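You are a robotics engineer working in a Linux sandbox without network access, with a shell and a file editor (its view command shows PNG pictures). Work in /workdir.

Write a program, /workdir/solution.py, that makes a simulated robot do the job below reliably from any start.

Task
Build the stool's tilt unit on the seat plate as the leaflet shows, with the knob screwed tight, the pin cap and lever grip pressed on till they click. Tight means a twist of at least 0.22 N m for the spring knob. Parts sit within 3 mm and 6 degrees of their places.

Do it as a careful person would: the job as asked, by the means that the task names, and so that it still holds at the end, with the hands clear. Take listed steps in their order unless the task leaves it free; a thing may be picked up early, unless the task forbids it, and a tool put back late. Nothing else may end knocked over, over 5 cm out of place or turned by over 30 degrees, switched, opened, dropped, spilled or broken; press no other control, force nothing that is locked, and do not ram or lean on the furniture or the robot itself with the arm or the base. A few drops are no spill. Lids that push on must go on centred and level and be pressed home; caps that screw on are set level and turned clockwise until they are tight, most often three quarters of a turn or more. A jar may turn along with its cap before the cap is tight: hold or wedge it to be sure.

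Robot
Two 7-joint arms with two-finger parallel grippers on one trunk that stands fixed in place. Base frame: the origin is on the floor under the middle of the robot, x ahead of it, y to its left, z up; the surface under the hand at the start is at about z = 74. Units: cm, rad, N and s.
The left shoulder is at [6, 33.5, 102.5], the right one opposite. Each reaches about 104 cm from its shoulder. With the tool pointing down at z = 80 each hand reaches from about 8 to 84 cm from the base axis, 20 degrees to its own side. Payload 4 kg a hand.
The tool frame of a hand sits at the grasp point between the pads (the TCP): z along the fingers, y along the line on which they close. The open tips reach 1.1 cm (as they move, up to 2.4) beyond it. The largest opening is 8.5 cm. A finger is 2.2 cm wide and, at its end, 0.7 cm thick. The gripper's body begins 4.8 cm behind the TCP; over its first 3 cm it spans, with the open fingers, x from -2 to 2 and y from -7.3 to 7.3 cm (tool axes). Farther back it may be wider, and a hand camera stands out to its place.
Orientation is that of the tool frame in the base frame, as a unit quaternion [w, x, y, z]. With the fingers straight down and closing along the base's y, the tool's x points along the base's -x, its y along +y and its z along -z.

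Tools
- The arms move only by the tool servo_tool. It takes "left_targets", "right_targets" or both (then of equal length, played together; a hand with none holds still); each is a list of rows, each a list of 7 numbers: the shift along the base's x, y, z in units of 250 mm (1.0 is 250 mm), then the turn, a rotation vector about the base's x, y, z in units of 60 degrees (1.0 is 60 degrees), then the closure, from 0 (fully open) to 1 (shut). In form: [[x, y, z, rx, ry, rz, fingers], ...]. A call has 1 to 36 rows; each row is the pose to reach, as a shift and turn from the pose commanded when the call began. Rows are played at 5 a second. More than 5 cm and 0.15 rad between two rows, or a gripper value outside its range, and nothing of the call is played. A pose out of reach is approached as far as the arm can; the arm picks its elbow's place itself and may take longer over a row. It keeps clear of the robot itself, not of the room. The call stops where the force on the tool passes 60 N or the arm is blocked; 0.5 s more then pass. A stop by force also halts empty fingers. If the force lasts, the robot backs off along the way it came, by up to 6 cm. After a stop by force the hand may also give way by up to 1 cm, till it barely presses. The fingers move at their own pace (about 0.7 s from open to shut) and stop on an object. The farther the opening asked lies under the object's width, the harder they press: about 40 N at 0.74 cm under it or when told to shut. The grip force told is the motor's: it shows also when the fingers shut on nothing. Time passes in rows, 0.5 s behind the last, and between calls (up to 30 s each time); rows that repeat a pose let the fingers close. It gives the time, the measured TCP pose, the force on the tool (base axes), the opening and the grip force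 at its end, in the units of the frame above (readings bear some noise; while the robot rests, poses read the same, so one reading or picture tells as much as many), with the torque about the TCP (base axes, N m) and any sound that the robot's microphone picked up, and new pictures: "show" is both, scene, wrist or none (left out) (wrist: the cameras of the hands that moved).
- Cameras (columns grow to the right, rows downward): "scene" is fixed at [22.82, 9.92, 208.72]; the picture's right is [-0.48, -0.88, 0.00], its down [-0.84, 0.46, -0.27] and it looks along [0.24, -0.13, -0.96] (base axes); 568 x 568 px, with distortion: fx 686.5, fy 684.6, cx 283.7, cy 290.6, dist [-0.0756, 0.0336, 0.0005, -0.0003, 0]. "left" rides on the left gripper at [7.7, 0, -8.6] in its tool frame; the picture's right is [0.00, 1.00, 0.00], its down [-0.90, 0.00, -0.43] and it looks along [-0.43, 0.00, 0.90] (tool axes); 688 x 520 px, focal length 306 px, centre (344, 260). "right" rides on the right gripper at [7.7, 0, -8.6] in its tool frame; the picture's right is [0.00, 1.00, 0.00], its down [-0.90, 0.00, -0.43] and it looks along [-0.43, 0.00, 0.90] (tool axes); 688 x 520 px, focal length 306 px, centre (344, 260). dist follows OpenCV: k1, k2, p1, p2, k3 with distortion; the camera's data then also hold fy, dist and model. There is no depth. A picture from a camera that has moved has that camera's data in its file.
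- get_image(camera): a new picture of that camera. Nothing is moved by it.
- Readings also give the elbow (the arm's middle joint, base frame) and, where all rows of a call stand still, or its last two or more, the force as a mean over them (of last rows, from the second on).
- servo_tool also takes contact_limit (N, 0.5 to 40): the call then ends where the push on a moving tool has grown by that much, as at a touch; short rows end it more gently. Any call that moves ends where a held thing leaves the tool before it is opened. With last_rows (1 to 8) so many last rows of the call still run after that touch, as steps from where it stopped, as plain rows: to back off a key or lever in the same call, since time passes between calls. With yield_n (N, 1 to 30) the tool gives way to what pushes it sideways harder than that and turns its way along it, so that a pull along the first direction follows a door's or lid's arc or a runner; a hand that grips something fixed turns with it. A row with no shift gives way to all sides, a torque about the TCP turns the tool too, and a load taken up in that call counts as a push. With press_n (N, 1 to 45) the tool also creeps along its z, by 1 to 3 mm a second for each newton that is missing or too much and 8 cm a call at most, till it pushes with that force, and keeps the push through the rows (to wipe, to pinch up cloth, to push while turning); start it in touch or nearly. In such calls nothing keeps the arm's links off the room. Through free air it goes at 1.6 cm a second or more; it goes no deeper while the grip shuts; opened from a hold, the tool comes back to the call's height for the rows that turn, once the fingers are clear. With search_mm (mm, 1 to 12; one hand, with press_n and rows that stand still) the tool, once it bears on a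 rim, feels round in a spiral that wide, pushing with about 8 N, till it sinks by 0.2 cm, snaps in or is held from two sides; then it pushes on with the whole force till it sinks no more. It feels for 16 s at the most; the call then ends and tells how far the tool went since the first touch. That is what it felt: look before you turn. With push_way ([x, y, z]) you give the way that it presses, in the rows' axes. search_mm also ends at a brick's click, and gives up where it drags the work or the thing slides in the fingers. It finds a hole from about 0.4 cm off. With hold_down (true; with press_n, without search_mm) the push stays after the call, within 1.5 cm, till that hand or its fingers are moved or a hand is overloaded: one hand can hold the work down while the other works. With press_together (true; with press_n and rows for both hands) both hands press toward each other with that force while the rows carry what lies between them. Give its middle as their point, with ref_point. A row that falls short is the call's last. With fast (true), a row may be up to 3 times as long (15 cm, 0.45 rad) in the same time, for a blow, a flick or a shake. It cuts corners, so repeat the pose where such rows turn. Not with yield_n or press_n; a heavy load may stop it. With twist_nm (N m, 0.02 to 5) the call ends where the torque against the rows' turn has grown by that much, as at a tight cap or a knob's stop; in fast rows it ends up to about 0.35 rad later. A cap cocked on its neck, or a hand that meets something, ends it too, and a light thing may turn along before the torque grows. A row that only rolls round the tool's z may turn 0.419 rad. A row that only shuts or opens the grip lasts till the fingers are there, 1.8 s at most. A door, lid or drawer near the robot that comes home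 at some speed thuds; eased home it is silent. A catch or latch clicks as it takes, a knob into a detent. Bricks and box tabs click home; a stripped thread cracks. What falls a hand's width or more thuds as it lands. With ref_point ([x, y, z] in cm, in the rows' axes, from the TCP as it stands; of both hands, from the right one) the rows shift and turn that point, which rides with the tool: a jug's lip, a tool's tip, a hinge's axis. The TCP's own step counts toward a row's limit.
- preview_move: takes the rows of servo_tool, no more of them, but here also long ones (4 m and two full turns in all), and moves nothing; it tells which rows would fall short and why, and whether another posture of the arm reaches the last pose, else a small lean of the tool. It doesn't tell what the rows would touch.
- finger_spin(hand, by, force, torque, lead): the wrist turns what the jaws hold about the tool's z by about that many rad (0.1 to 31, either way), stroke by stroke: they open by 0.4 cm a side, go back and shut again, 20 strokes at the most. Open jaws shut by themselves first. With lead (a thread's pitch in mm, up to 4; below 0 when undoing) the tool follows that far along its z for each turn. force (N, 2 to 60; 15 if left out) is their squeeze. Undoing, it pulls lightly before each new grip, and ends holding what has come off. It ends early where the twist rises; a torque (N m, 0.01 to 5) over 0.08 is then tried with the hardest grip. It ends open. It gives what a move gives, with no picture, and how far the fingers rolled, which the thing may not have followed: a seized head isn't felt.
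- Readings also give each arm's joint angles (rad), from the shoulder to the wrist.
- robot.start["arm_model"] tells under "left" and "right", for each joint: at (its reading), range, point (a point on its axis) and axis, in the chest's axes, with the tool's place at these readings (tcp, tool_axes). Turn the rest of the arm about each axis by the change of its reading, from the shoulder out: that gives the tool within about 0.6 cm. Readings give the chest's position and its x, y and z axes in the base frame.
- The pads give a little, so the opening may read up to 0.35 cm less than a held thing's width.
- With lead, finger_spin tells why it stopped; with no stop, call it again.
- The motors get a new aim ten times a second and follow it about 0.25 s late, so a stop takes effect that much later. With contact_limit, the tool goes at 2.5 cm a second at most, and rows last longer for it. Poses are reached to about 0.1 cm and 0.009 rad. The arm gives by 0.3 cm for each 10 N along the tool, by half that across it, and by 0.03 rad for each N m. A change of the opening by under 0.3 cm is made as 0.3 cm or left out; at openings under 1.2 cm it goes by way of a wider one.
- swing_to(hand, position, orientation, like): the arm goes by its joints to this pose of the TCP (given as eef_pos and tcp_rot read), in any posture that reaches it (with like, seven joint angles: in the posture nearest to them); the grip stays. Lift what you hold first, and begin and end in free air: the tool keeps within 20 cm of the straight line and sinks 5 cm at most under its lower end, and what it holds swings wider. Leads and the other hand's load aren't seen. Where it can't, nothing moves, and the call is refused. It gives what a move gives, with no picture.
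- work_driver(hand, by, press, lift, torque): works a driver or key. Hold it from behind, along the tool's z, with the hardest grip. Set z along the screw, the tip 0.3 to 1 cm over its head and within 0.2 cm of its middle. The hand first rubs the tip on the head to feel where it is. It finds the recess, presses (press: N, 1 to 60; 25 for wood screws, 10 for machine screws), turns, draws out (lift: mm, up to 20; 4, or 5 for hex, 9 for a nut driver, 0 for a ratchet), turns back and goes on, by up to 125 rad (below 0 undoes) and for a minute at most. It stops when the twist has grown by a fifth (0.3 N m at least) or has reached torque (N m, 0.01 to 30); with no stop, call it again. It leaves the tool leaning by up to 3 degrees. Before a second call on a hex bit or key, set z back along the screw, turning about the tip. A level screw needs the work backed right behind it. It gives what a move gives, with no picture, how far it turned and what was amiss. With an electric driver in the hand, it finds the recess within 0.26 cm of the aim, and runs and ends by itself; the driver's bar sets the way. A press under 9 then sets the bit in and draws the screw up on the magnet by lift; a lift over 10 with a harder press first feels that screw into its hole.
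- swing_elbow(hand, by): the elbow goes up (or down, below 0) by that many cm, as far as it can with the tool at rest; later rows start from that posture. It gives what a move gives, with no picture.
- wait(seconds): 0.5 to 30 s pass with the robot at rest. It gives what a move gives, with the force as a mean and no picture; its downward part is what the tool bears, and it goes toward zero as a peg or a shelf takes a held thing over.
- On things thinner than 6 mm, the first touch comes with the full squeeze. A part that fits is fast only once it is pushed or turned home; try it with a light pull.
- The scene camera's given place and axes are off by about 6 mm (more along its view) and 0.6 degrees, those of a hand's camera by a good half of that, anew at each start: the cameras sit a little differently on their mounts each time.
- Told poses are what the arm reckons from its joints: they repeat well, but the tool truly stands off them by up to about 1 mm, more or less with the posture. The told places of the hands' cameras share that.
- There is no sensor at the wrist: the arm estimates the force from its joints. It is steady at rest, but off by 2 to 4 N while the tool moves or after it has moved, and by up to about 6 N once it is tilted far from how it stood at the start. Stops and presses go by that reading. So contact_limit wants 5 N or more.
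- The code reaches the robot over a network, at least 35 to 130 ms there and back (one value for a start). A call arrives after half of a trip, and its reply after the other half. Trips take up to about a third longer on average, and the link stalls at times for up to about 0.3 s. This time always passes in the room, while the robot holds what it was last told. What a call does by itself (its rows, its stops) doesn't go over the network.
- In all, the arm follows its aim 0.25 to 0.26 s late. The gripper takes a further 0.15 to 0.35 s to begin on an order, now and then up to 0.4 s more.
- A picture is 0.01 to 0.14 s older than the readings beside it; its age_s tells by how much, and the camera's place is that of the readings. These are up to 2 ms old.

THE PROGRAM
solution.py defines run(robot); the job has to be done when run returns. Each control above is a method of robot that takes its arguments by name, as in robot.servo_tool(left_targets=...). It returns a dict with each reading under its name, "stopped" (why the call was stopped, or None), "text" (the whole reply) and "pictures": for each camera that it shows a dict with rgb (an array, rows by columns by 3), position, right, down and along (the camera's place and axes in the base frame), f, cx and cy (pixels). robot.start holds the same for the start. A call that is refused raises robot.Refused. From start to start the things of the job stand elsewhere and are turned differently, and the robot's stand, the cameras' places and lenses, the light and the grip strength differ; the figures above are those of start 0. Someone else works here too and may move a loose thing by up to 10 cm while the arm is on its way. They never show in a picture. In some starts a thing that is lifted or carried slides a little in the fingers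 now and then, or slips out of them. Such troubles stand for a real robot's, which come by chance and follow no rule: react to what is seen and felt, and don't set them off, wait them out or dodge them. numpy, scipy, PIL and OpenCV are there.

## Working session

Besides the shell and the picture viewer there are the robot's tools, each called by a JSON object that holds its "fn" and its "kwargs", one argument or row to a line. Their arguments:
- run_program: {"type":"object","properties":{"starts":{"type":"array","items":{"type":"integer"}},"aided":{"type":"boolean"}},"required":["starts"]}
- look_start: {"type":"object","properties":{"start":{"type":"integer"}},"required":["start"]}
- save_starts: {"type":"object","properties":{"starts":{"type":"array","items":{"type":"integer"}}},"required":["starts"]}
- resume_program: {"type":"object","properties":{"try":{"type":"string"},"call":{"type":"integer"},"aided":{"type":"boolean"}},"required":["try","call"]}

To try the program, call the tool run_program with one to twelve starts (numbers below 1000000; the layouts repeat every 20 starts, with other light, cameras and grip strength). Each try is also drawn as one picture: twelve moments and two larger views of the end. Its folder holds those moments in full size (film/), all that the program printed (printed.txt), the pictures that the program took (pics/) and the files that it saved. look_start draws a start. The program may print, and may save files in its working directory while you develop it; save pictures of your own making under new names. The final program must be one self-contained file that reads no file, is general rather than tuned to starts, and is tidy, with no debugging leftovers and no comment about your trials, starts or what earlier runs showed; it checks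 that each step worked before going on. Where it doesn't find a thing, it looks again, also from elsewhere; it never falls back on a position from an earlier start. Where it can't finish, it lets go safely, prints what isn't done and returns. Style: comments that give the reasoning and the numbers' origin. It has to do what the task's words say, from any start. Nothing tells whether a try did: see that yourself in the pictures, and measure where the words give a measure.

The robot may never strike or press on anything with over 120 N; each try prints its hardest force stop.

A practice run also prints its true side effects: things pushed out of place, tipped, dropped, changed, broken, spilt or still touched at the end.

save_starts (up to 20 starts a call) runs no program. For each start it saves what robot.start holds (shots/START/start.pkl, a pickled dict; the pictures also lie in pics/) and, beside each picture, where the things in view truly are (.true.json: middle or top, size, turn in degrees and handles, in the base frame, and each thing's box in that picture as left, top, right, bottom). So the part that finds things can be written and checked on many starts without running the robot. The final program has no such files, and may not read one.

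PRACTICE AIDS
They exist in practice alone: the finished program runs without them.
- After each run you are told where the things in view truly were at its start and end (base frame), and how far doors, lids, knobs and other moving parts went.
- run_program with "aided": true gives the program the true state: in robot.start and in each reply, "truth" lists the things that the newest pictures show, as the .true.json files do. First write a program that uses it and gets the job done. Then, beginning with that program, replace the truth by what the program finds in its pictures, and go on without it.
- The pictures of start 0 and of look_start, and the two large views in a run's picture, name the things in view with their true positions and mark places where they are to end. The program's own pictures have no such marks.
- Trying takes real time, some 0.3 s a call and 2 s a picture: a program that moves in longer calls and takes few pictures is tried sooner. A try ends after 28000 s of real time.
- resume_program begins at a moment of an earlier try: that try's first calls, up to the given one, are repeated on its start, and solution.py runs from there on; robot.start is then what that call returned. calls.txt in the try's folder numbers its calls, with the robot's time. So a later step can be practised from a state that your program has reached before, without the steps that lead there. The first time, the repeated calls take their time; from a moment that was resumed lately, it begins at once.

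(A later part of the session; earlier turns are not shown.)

View /workdir/pics/all_scene.png

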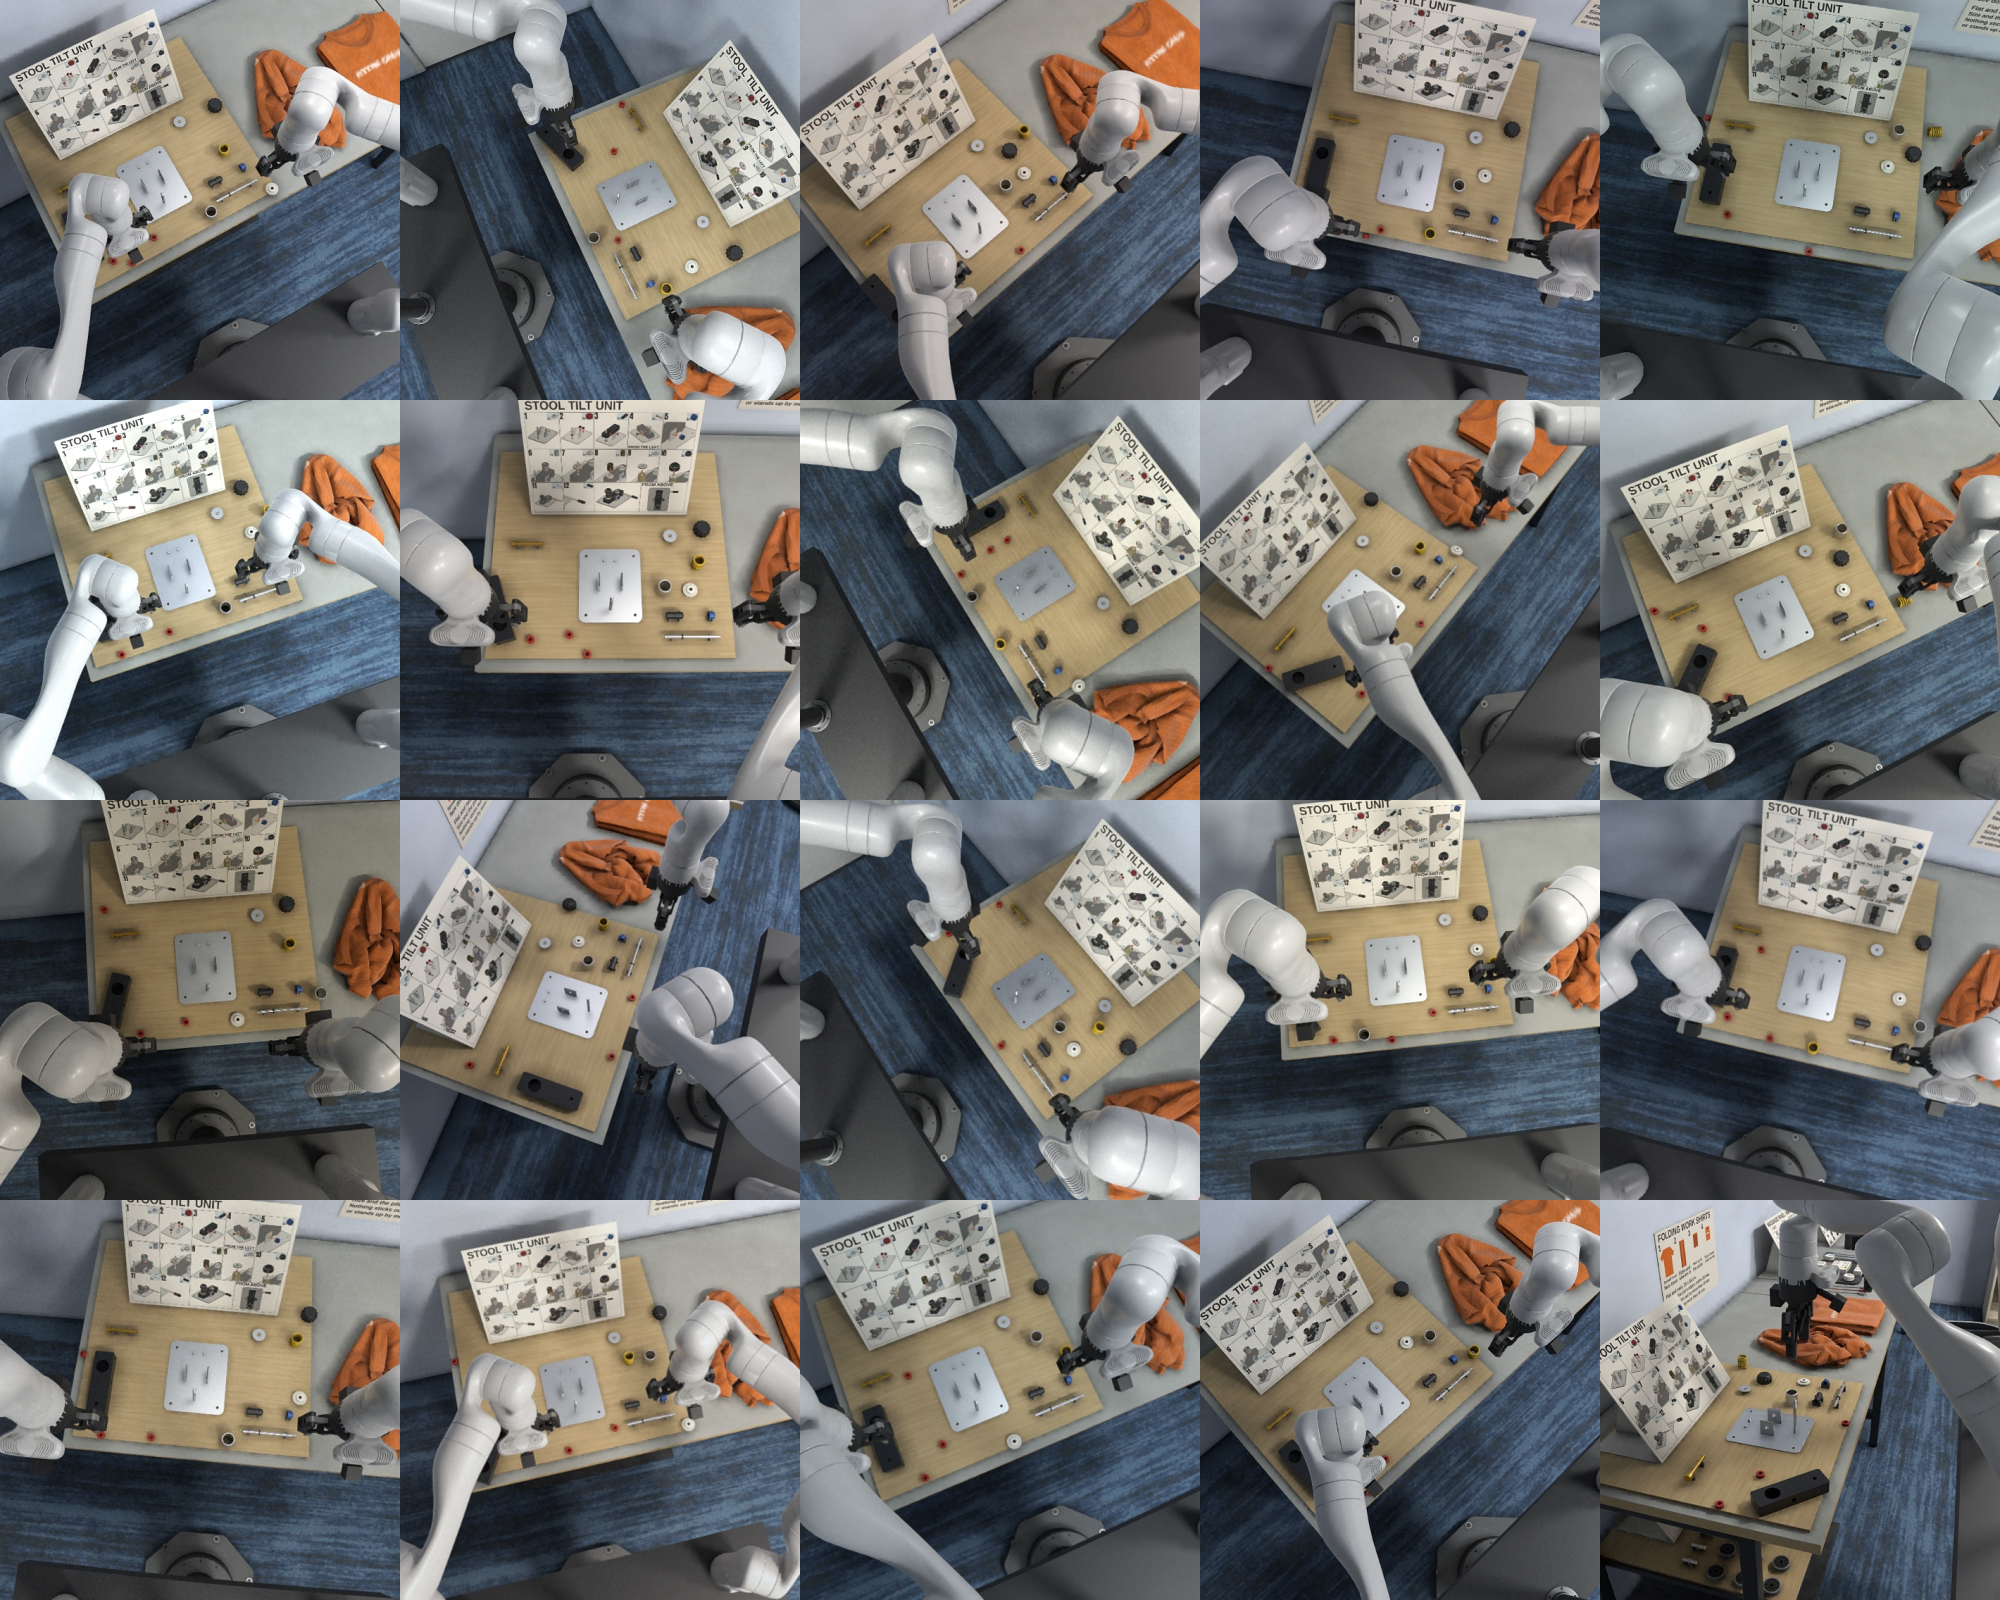

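```bash
mkdir -p /workdir/dev; cd /workdir; cat > dev/base.py <<'E'
import numpy as np, cv2, pickle
from scipy.spatial.transform import Rotation as Rot
DOWN=np.array([[-1.,0,0],[0,1,0],[0,0,-1]])
def rz(d): return Rot.from_euler('z',d,degrees=True).as_matrix()
def ry(d): return Rot.from_euler('y',d,degrees=True).as_matrix()
def rx(d): return Rot.from_euler('x',d,degrees=True).as_matrix()
def qmat(q): return Rot.from_quat([q[1],q[2],q[3],q[0]]).as_matrix()
class B:
    def __init__(s,robot):
        s.r=robot; s.last=robot.start; s.g={'left':0.,'right':0.}; s.n=0
    def pose(s,h): return np.array(s.last[h+'_eef_pos']), qmat(s.last[h+'_tcp_rot'])
    def move(s,h,p=None,R=None,g=None,step=4.5,**kw):
        for it in range(4):
            p0,R0=s.pose(h)
            p=p0 if p is None else np.array(p,float); R=R0 if R is None else R
            if g is not None: s.g[h]=g
            d=p-p0; w=Rot.from_matrix(R@R0.T).as_rotvec()
            n=max(1,int(np.ceil(max(np.linalg.norm(d)/step,np.linalg.norm(w)/0.14))))
            rows=[list(d*k/n/25)+list(w*k/n/(np.pi/3))+[s.g[h]] for k in range(1,n+1)]
            s.last=s.r.servo_tool(**{h+'_targets':rows[:36]},**kw)
            if s.last['stopped']: print('STOP',s.last['stopped'])
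            if n<=36 or s.last['stopped']: break
        e=np.linalg.norm(s.pose(h)[0]-p)
        if e>0.3: print('short',h,p,s.pose(h)[0])
        return s.last
    def pic(s,c,name=None):
        r=s.r.get_image(camera=c); p=r['pictures'][c]
        if name: pickle.dump(dict(p,truth=r.get('truth')),open(name+'.pkl','wb'))
        return p
CAMP=np.array([7.7,0,-8.6])
E
cat > solution.py <<'E'
import sys; sys.path.insert(0,'/workdir/dev')
from base import *
def run(robot):
    b=B(robot)
    b.move('right',[45,-40,106],DOWN)
    R=ry(-42)@DOWN
    b.move('left',[60,15,105],R)
    n=np.array([-0.8,0,0.6]); up=np.array([0.6,0,0.8])
    for s,ys in ((21,(18,9,0,-9,-18)),(13,(-18,-9,0,9,18)),(5,(18,9,0,-9,-18))):
        for y in ys:
            cam=np.array([90.5,y,74.9])+up*s+n*17.5
            r=b.move('left',cam-R@CAMP,R)
            b.pic('left',f'leaf_{s}_{y}')
    print(r['text'])
    b.move('left',[60,15,105],DOWN)
E
```

```text
(no output)
```

{"fn": "run_program", "kwargs": {
  "starts": [0],
  "aided": true
}}

```text
start 0: the program ran to its end; ended at 27 s after 33 calls; force stops 0; side effects: none; picture: runs/003_start0/film.png
truly, at the start (base frame, cm): rubber stop middle [53.5, 20.5, 75.4], turned 138.0 degrees; rubber stop middle [50.4, 16.1, 75.4], turned -109.0 degrees; rubber stop middle [53.9, 7.4, 75.4], turned 81.0 degrees; rocker housing middle [63.7, 24.9, 76.4], turned -90.0 degrees; pivot pin middle [79.1, 21.3, 76.8], turned 0.0 degrees; lift sleeve middle [51.9, -10.2, 76.9], turned -55.0 degrees; spring seat middle [49.9, -29.6, 75.6], turned -66.0 degrees; coil spring middle [66.8, -22.9, 76.9], turned 150.0 degrees; spring disc middle [81.7, -16.1, 76.0], turned -90.0 degrees; lever rod middle [54.2, -20.1, 76.8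], turned -180.0 degrees; pin cap middle [59.6, -25.3, 76.8], turned 0.0 degrees; spring knob middle [81.3, -28.3, 76.2], turned -4.0 degrees; lever grip middle [59.6, -16.0, 76.8], turned 0.0 degrees; seat plate middle [68.2, -0.1, 80.3], turned -90.0 degrees; tilt kit board middle [79.2, -0.1, 75.4], turned -90.0 degrees; orange t-shirt middle [70.3, -49.9, 76.4], its own corners (two of the hem, then the upper outer ends) [[51.5, -50.3, 74.2], [67.8, -47.2, 74.1], [60.3, -41.3, 74.1], [69.7, -61.8, 76.5]], the middle of its top edge [69.7, -45.8, 78.8], 21% lying open
truly, at the end (base frame, cm): rubber stop middle [53.5, 20.5, 75.4], turned 138.0 degrees; rubber stop middle [50.4, 16.1, 75.4], turned -109.0 degrees; rubber stop middle [53.9, 7.4, 75.4], turned 81.0 degrees; rocker housing middle [63.7, 24.9, 76.4], turned -90.0 degrees; pivot pin middle [79.1, 21.3, 76.8], turned 0.0 degrees; lift sleeve middle [51.9, -10.2, 76.9], turned -55.0 degrees; spring seat middle [49.9, -29.6, 75.6], turned -66.0 degrees; coil spring middle [66.8, -22.9, 76.9], turned 150.0 degrees; spring disc middle [81.7, -16.1, 76.0], turned -90.0 degrees; lever rod middle [54.2, -20.1, 76.8], turned -180.0 degrees; pin cap middle [59.6, -25.3, 76.8], turned 0.0 degrees; spring knob middle [81.3, -28.3, 76.2], turned -4.0 degrees; lever grip middle [59.6, -16.0, 76.8], turned 0.0 degrees; seat plate middle [68.2, -0.1, 80.3], turned -90.0 degrees; tilt kit board middle [79.2, -0.1, 75.4], turned -90.0 degrees; orange t-shirt middle [70.3, -49.9, 76.4], its own corners (two of the hem, then the upper outer ends) [[51.5, -50.3, 74.2], [67.8, -47.2, 74.1], [60.3, -41.3, 74.1], [69.7, -61.8, 76.5]], the middle of its top edge [69.7, -45.8, 78.8], 21% lying open
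short left [100.57673837  18.         100.96126017] [ 95.35  17.73 101.4 ]
short left [100.57673837   9.         100.96126017] [ 95.4   17.36 101.36]
short left [100.57673837   0.         100.96126017] [ 95.44  17.01 101.34]
short left [100.57673837  -9.         100.96126017] [ 95.45  15.96 101.23]
short left [100.57673837 -18.         100.96126017] [ 95.36  14.94 101.18]
short left [ 95.77673837 -18.          94.56126017] [ 95.28  13.82 100.87]
short left [95.77673837 -9.         94.56126017] [ 95.15  12.83 100.53]
short left [95.77673837  0.         94.56126017] [ 95.09  11.78 100.07]
short left [95.77673837  9.         94.56126017] [95.15 10.97 98.24]
short left [90.97673837 -9.         88.16126017] [90.81 -2.1  88.16]
short left [ 90.97673837 -18.          88.16126017] [90.53 -2.96 88.12]
t: 24.3
left_eef_pos: [90.53, -2.96, 88.12]
left_tcp_rot: [0.362, 0.001, 0.932, -0.004]
left_wrist_force: [-0.2, -0.9, 0.5]
left_moment: [-0.16, 0.02, 0.3]
left_gripper_width: 8.5
left_grasp_force: 0.0
left_joint angles: [0.508, 1.454, -0.363, 0.019, 0.75, 1.031, 2.538]
left_elbow: [42.81, 13.2, 107.62]
left hand out of reach, approached as far as the arm can: row 1 (row 1: joint 4 at its end (1 is at the shoulder); short by 3.1 cm and 0.0 rad)
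right_eef_pos: [45.0, -40.0, 106.03]
right_tcp_rot: [0.001, -0.001, 1.0, 0.0]
right_wrist_force: [-0.9, -0.4, 0.8]
right_moment: [0.12, -0.08, 0.03]
right_gripper_width: 8.5
right_grasp_force: 0.0
right_joint angles: [-1.035, 0.532, -1.375, 1.545, 0.524, 1.494, 2.789]
right_elbow: [15.7, -51.4, 139.0]
left joints allow a turn about the tool's z of: [0.524, -5.585]
chest position: [-0.01, -0.01, 102.48]
chest axes: [[1.0, 0.0, 0.0], [0.0, 1.0, 0.0], [0.0, 0.0, 1.0]]
```

```bash
cd /workdir; ls runs/003_start0 runs/003_start0/*/ | head -80; python3 -c "
import pickle,cv2,numpy as np
ims=[pickle.load(open(f'runs/003_start0/leaf_{a}.pkl','rb'))['rgb'][::-1,::-1] for a in ['21_18','13_18','5_18','5_0']]
cv2.imwrite('pics/a.png',np.vstack([np.hstack(ims[:2]),np.hstack(ims[2:])])[...,::-1])"
```

```text
runs/003_start0:
calls.txt
film
film.png
leaf_13_-18.pkl
leaf_13_-9.pkl
leaf_13_0.pkl
leaf_13_18.pkl
leaf_13_9.pkl
leaf_21_-18.pkl
leaf_21_-9.pkl
leaf_21_0.pkl
leaf_21_18.pkl
leaf_21_9.pkl
leaf_5_-18.pkl
leaf_5_-9.pkl
leaf_5_0.pkl
leaf_5_18.pkl
leaf_5_9.pkl
pics
printed.txt
solution.py

runs/003_start0/film/:
00_0s.png
01_0s.png
02_6s.png
03_6s.png
04_11s.png
05_11s.png
06_17s.png
07_17s.png
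08_23s.png
09_23s.png
10_27s.png
11_27s.png

runs/003_start0/pics/:
000_left.json
000_left.png
000_right.json
000_right.png
000_scene.json
000_scene.png
005_left.json
005_left.png
007_left.json
007_left.png
009_left.json
009_left.png
011_left.json
011_left.png
013_left.json
013_left.png
016_left.json
016_left.png
018_left.json
018_left.png
020_left.json
020_left.png
022_left.json
022_left.png
024_left.json
024_left.png
027_left.json
027_left.png
029_left.json
029_left.png
031_left.json
031_left.png
034_left.json
034_left.png
036_left.json
036_left.png
```

View /workdir/pics/a.png

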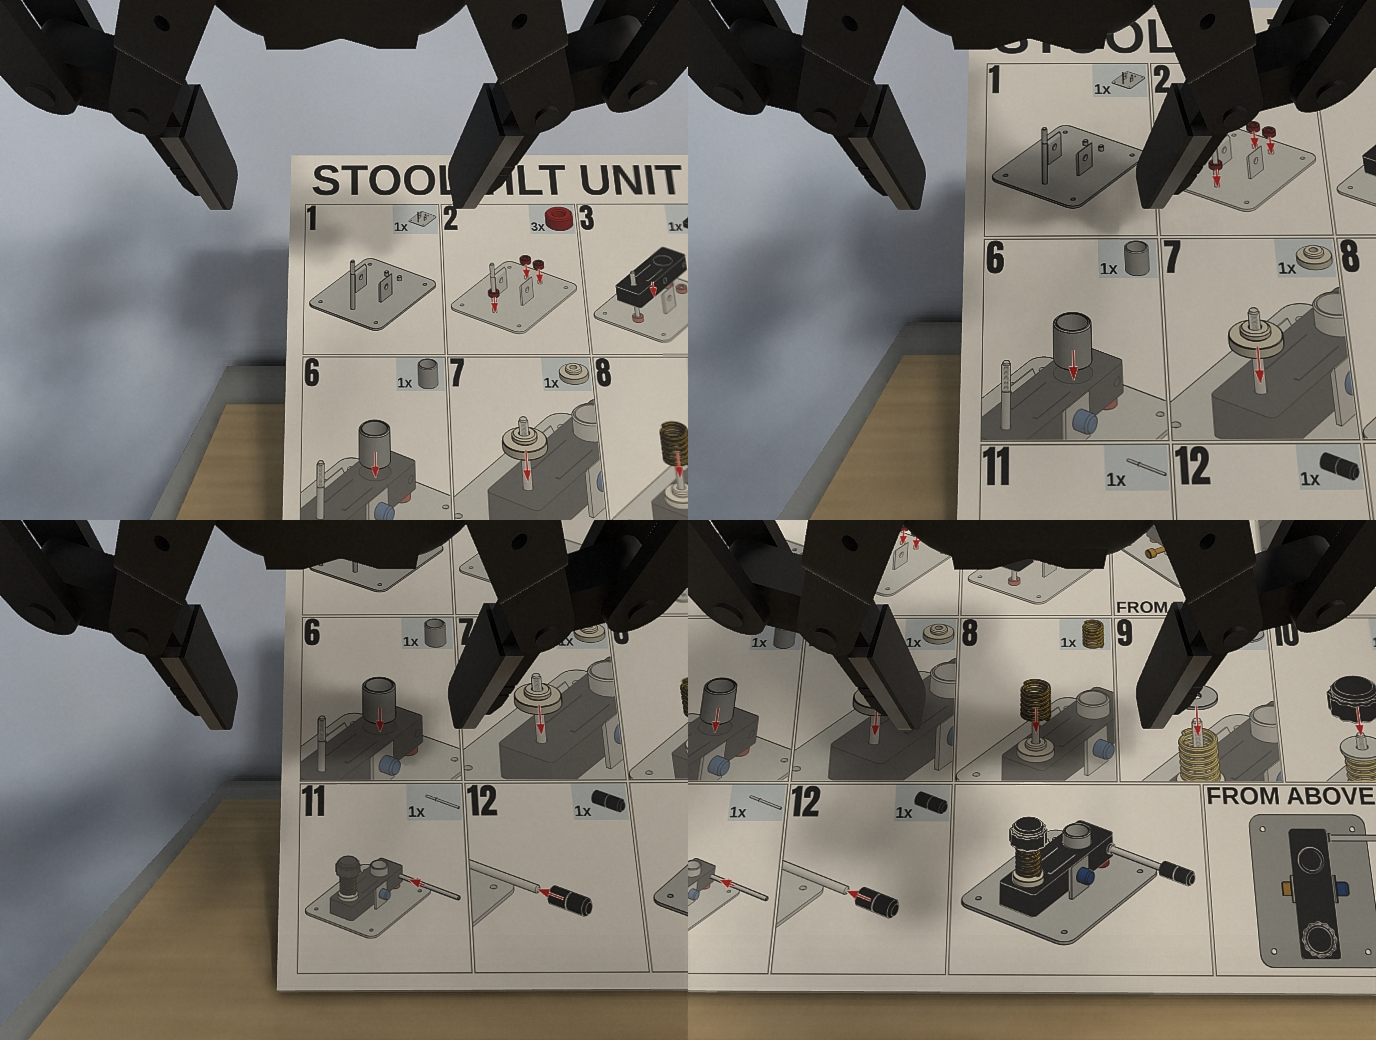

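```bash
cd /workdir; cat > solution.py <<'E'
import sys; sys.path.insert(0,'/workdir/dev')
from base import *
def run(robot):
    b=B(robot)
    O=np.array([64.7,-3.7,74.9])
    b.move('left',[45,40,106],DOWN)
    R=ry(-42)@DOWN
    b.move('right',[60,-20,105],R)
    n=np.array([-0.8,0,0.6]); up=np.array([0.6,0,0.8])
    for s,ys in ((19,(-16,-7,2)),(11,(2,-7,-16)),(5,(-16,-7))):
        for y in ys:
            cam=O+np.array([22.3,y,0])+up*s+n*16
            r=b.move('right',cam-R@CAMP,R)
            b.pic('right',f'leaf_{s}_{y}')
    b.move('right',[65,-15,100],DOWN)
    for nm,(x,y,z) in dict(plate1=(3,0,16),plate2=(12,0,14),plate3=(3,-9,14),disc=(17,-19,7),grip=(-5,-20,6),rod1=(-10,-24,6),rod2=(-10,-15,6),sleeve=(2,-13.5,8),seat=(7,-20.5,6),knob=(21,-25.8,6),spring=(-12,-8.3,14)).items():
        b.move('right',[*b.pose('right')[0][:2],92]); b.move('right',[O[0]+x,O[1]+y,92]);b.move('right',O+[x,y,z]); b.pic('right',nm)
    b.move('right',[*b.pose('right')[0][:2],100]); b.move('right',[45,-40,106])
    for nm,(x,y,z) in dict(pin=(14,21.4,6),hous=(0,25,12),hous2=(0,15,7),stop=(-14,16.2,4)).items():
        b.move('left',[*b.pose('left')[0][:2],92]); b.move('left',[O[0]+x,O[1]+y,92]);b.move('left',O+[x,y,z]); b.pic('left',nm)
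E
```

```text
(no output)
```

{"fn": "run_program", "kwargs": {
  "starts": [3],
  "aided": true
}}

```text
start 3: the program ran to its end; ended at 96 s after 81 calls; force stops 0; side effects: none; picture: runs/004_start3/film.png
truly, at the start (base frame, cm): rubber stop middle [44.5, 12.5, 74.5], turned 66.0 degrees; rubber stop middle [47.2, 1.2, 75.4], turned -62.0 degrees; rubber stop middle [44.6, 4.9, 75.0], turned -84.0 degrees; rocker housing middle [60.2, 21.3, 76.4], turned -90.0 degrees; pivot pin middle [75.6, 17.7, 76.8], turned 0.0 degrees; lift sleeve middle [63.2, -17.2, 76.9], turned -90.0 degrees; spring seat middle [67.9, -24.2, 75.6], turned 137.0 degrees; coil spring middle [48.8, -12.0, 76.9], turned 6.0 degrees; spring disc middle [78.2, -19.7, 76.0], turned -90.0 degrees; lever rod middle [50.7, -23.7, 76.8], turned -180.0 degrees; pin cap middle [56.1, -28.9, 76.8], turned 0.0 degrees; spring knob middle [82.8, -29.5, 76.2], turned 26.0 degrees; lever grip middle [56.1, -19.6, 76.8], turned 0.0 degrees; orange t-shirt middle [66.8, -53.4, 76.4], its own corners (two of the hem, then the upper outer ends) [[48.0, -53.8, 74.2], [64.3, -50.7, 74.1], [56.7, -44.9, 74.1], [66.2, -65.3, 76.5]], the middle of its top edge [66.2, -49.4, 78.8], 21% lying open; seat plate middle [64.7, -3.7, 80.3], turned -90.0 degrees
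truly, at the end (base frame, cm): rubber stop middle [44.5, 12.5, 74.5], turned 66.0 degrees; rubber stop middle [47.2, 1.2, 75.4], turned -62.0 degrees; rubber stop middle [44.6, 4.9, 75.0], turned -84.0 degrees; rocker housing middle [60.2, 21.3, 76.4], turned -90.0 degrees; pivot pin middle [75.6, 17.7, 76.8], turned 0.0 degrees; lift sleeve middle [63.2, -17.2, 76.9], turned -90.0 degrees; spring seat middle [67.9, -24.2, 75.6], turned 137.0 degrees; coil spring middle [48.8, -12.0, 76.9], turned 6.0 degrees; spring disc middle [78.2, -19.7, 76.0], turned -90.0 degrees; lever rod middle [50.7, -23.7, 76.8], turned -180.0 degrees; pin cap middle [56.1, -28.9, 76.8], turned 0.0 degrees; spring knob middle [82.8, -29.5, 76.2], turned 26.0 degrees; lever grip middle [56.1, -19.6, 76.8], turned 0.0 degrees; seat plate middle [64.7, -3.7, 80.3], turned -90.0 degrees; tilt kit board middle [75.7, -3.7, 75.4], turned -90.0 degrees; orange t-shirt middle [66.8, -53.4, 76.4], its own corners (two of the hem, then the upper outer ends) [[48.0, -53.8, 74.2], [64.3, -50.7, 74.1], [56.7, -44.9, 74.1], [66.2, -65.3, 76.5]], the middle of its top edge [66.2, -49.4, 78.8], 21% lying open
short right [ 97.07673837 -19.7         98.46126017] [ 96.6  -19.67  98.47]
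short right [ 97.07673837 -10.7         98.46126017] [ 96.52 -18.59  98.4 ]
short right [97.07673837 -1.7        98.46126017] [ 96.44 -17.56  98.42]
short right [ 92.27673837 -10.7         92.06126017] [ 92.43 -10.46  91.93]
short right [76.7 -3.7 92. ] [70.57 -3.75 91.96]
short right [76.7 -3.7 88.9] [70.75 -3.77 91.65]
short right [ 81.7 -22.7  92. ] [ 75.55 -18.47  91.95]
short right [ 81.7 -22.7  81.9] [ 76.37 -19.2   90.21]
short right [ 85.7 -29.5  92. ] [ 76.9  -26.18  92.03]
short right [ 85.7 -29.5  80.9] [ 76.96 -26.22  91.89]
short left [78.7 17.7 92. ] [75.42 19.86 92.02]
short left [78.7 17.7 80.9] [76.83 18.81 86.46]
short left [76.83 18.81 92.  ] [76.68 18.84 88.1 ]
```

```bash
cd /workdir; cat > dev/mont.py <<'E'
import sys,pickle,cv2,numpy as np
# usage: mont.py out cols flip files...
out,cols,flip=sys.argv[1],int(sys.argv[2]),int(sys.argv[3])
ims=[]
for f in sys.argv[4:]:
    im=pickle.load(open(f,'rb'))['rgb'][...,::-1] if f.endswith('pkl') else cv2.imread(f)
    im=np.ascontiguousarray(im[::-1,::-1] if flip else im)
    cv2.putText(im,f.split('/')[-1],(5,15),0,0.5,(0,255,255),1); ims.append(im)
H=max(i.shape[0] for i in ims);W=max(i.shape[1] for i in ims)
ims=[np.pad(i,((0,H-i.shape[0]),(0,W-i.shape[1]),(0,0))) for i in ims]
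while len(ims)%cols: ims.append(np.zeros_like(ims[0]))
cv2.imwrite(out,np.vstack([np.hstack(ims[i:i+cols]) for i in range(0,len(ims),cols)]))
E
d=runs/004_start3; python3 dev/mont.py pics/a.png 2 1 $d/leaf_19_-16.pkl $d/leaf_11_-7.pkl $d/leaf_11_-16.pkl $d/leaf_5_-16.pkl; python3 dev/mont.py pics/b.png 3 1 $d/{plate1,plate3,grip,rod1,rod2,sleeve,seat,disc,spring}.pkl;  python3 dev/mont.py pics/c.png 2 1 $d/{pin,hous,hous2,stop}.pkl
```

```text
(no output)
```

View /workdir/pics/a.png

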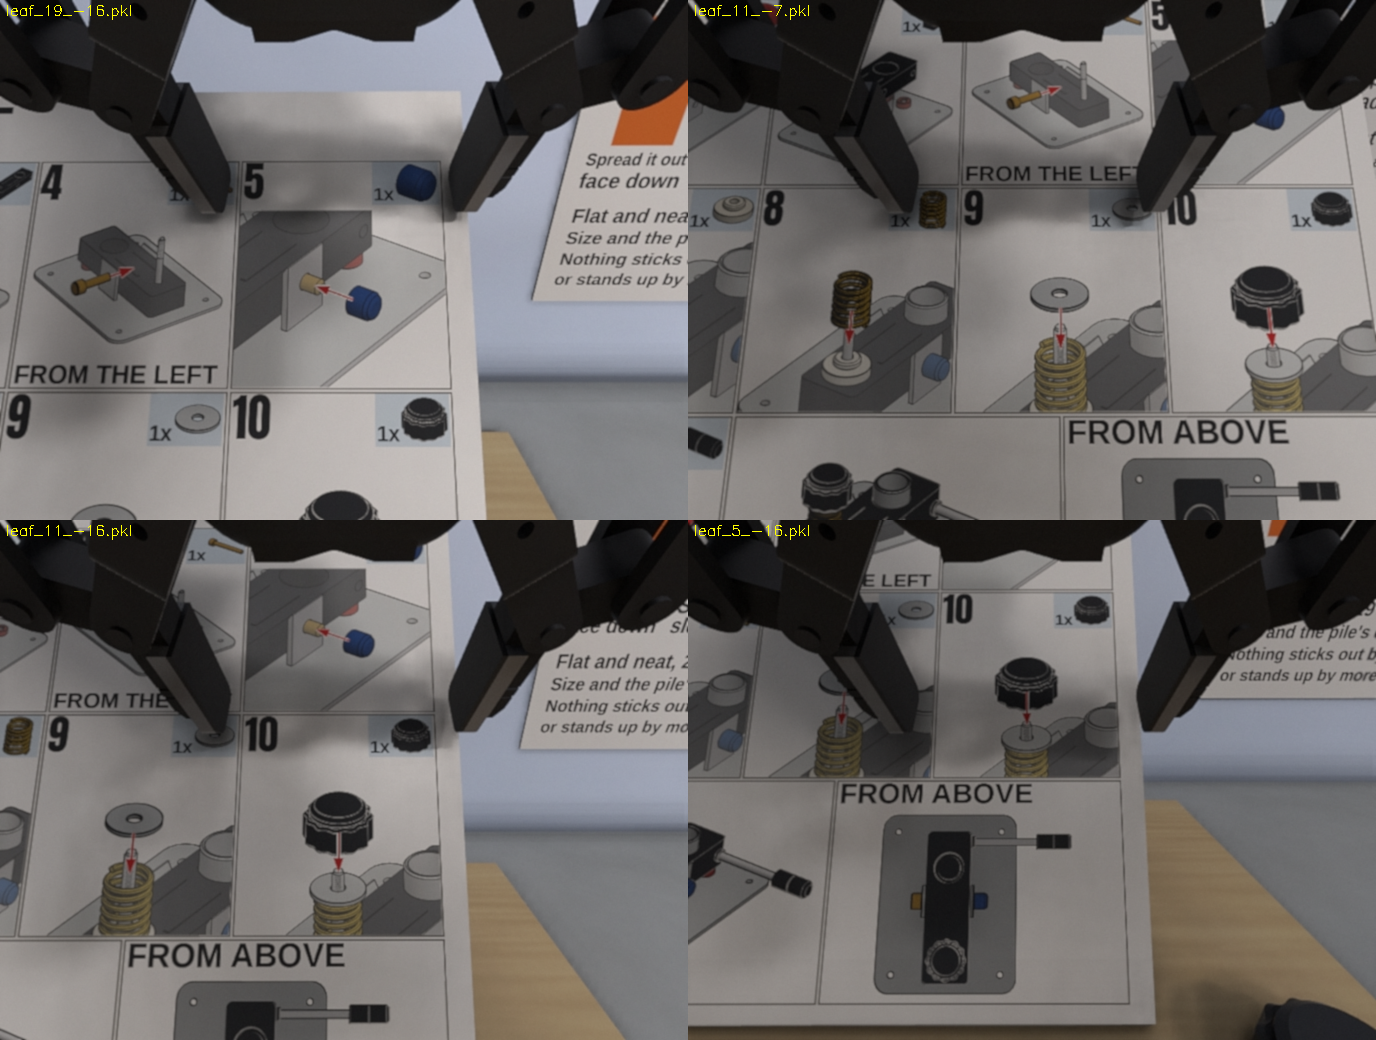

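View /workdir/pics/b.png

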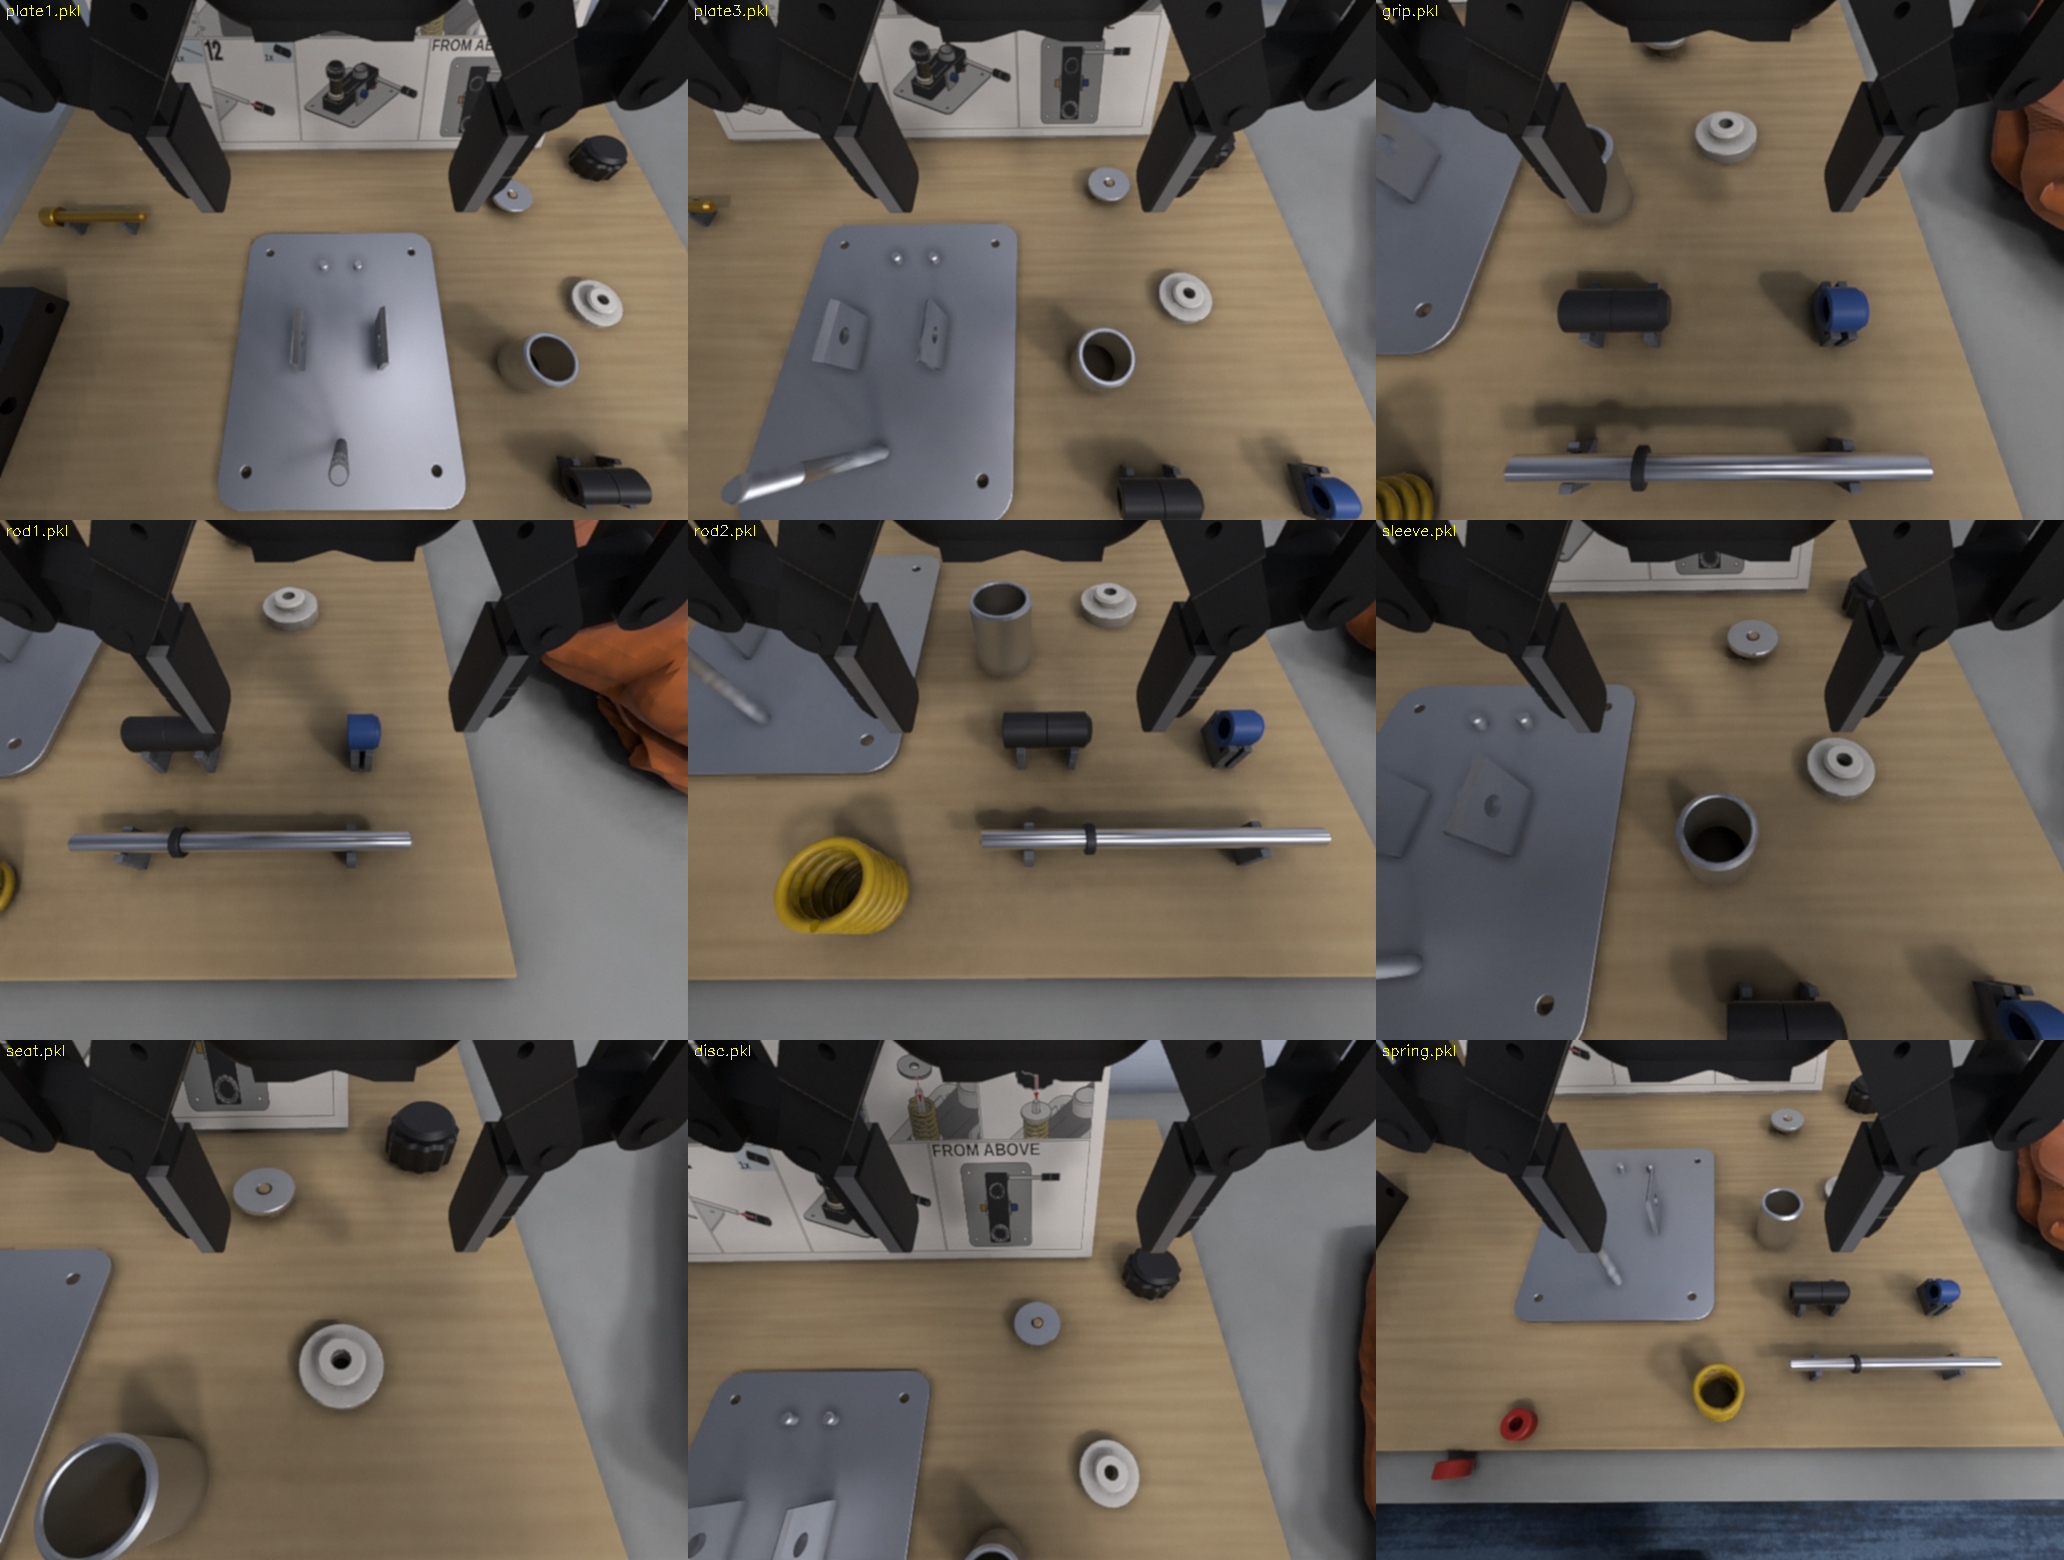

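View /workdir/pics/c.png

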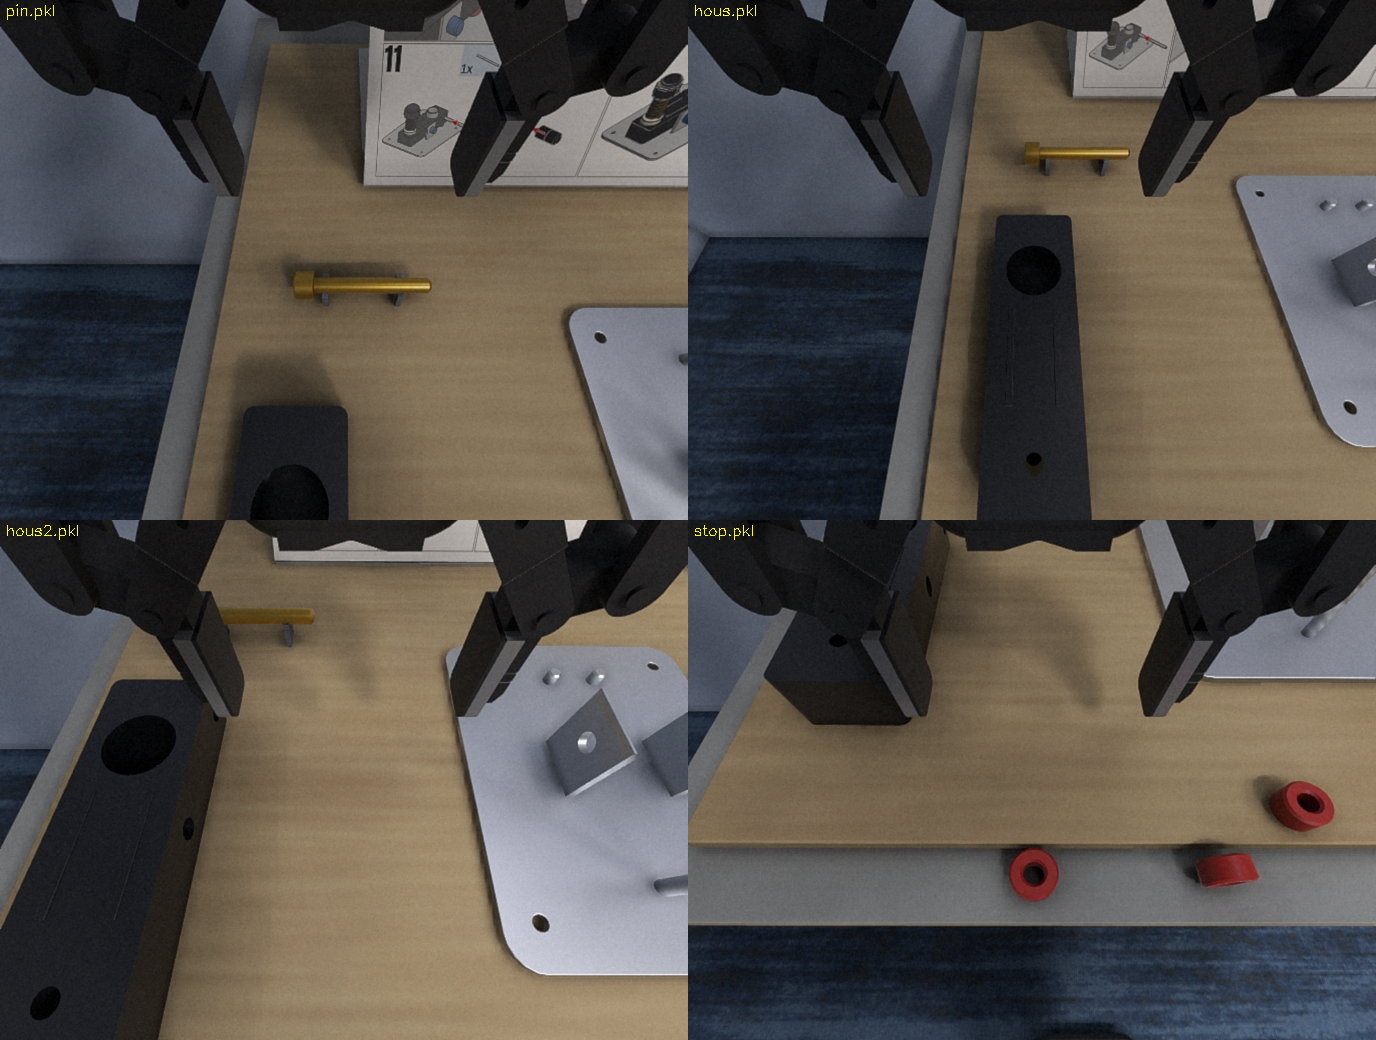

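```bash
cd /workdir; cat > tab2.py <<'E'
import pickle, json, glob, numpy as np
for s in range(20):
    T={}
    for c in ['scene','left','right']:
        for t in json.load(open(f'shots/{s}/pics/000_{c}.true.json'))['things']:
            T[(t['name'],tuple(t['centre']))]=t
    pl=[t for t in T.values() if t['name']=='seat plate'][0]
    o=np.array(pl['centre'])
    for t in T.values():
        if t['name'] in ('rubber stop','coil spring','lift sleeve','spring seat','spring knob','rocker housing'):
            if t['tilt']!=0 or t['foot_top_z'][0]!=74.9: print(s,t['name'],np.round(np.array(t['centre'])-o,1)[:2],t['centre'],t['tilt'],t['yaw'],t['foot_top_z'])
    k=[t for t in T.values() if t['name']=='spring knob'][0]['centre']
    print('   knob',s,k,'from shoulder',np.round(np.hypot(k[0]-6,k[1]+33.5),1))
E
python3 tab2.py; cat runs/004_start3/calls.txt | head -8 | cut -c1-300
```

```text
   knob 0 [81.3, -28.3, 76.2] from shoulder 75.5
   knob 1 [81.9, -24.6, 76.2] from shoulder 76.4
   knob 2 [74.5, -22.1, 76.2] from shoulder 69.4
3 rubber stop [-20.2  16.2] [44.5, 12.5, 74.5] 0 66.0 [74.0, 75.0]
3 rubber stop [-20.1   8.6] [44.6, 4.9, 75.0] 90 -84.0 [73.7, 76.2]
   knob 3 [82.8, -29.5, 76.2] from shoulder 76.9
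4 rubber stop [-21.5  -3.6] [43.2, -7.3, 74.5] 180 -43.0 [74.0, 75.0]
4 rubber stop [12.8 32.1] [77.5, 28.4, 75.0] 90 -5.0 [73.7, 76.2]
4 coil spring [ 18.9 -34.3] [83.6, -38.0, 75.5] 90 -170.0 [73.6, 77.4]
   knob 4 [75.2, -32.2, 76.2] from shoulder 69.2
   knob 5 [83.8, -22.1, 76.2] from shoulder 78.6
   knob 6 [83.9, -32.0, 76.2] from shoulder 77.9
7 spring seat [ -5.9 -31.9] [62.3, -32.0, 75.3] 21 -55.0 [73.7, 76.9]
   knob 7 [84.6, -26.0, 76.2] from shoulder 79.0
8 spring seat [-10.7 -31.4] [57.5, -24.5, 75.5] 28 -27.0 [73.7, 77.3]
   knob 8 [89.1, -22.1, 76.2] from shoulder 83.9
9 coil spring [-11.4 -34.4] [53.3, -38.1, 75.5] 90 176.0 [73.3, 77.7]
   knob 9 [71.8, -28.0, 76.2] from shoulder 66.0
   knob 10 [80.9, -28.4, 76.2] from shoulder 75.1
11 spring knob [ 11.4 -31.8] [79.6, -31.9, 76.0] 23 -77.0 [73.7, 78.3]
   knob 11 [79.6, -31.9, 76.0] from shoulder 73.6
   knob 12 [75.7, -25.5, 76.2] from shoulder 70.2
13 rubber stop [-19.8   3. ] [44.9, 6.4, 74.9] 40 77.0 [73.8, 76.1]
   knob 13 [79.3, -23.3, 76.2] from shoulder 74.0
   knob 14 [87.1, -29.0, 76.2] from shoulder 81.2
15 rubber stop [ 3.8 31.7] [72.0, 38.6, 75.0] 42 -137.0 [73.7, 76.3]
   knob 15 [89.4, -23.0, 76.2] from shoulder 84.1
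16 rubber stop [17.1 32.1] [81.8, 28.4, 74.7] 15 119.0 [73.9, 75.5]
16 spring knob [ 18.7 -31.7] [83.4, -35.4, 76.0] 22 28.0 [73.6, 78.4]
   knob 16 [83.4, -35.4, 76.0] from shoulder 77.4
   knob 17 [84.1, -19.7, 76.2] from shoulder 79.3
18 rubber stop [-20.1  16.6] [48.1, 16.5, 74.5] 0 13.0 [74.0, 75.0]
   knob 18 [86.1, -29.8, 76.2] from shoulder 80.2
   knob 19 [74.8, -34.1, 76.2] from shoulder 68.8
1 2.3 s servo_tool
2 4.3 s servo_tool
3 7.4 s servo_tool
4 7.5 s get_image
5 8.4 s servo_tool
6 8.5 s get_image
7 9.5 s servo_tool
8 9.6 s get_image
```

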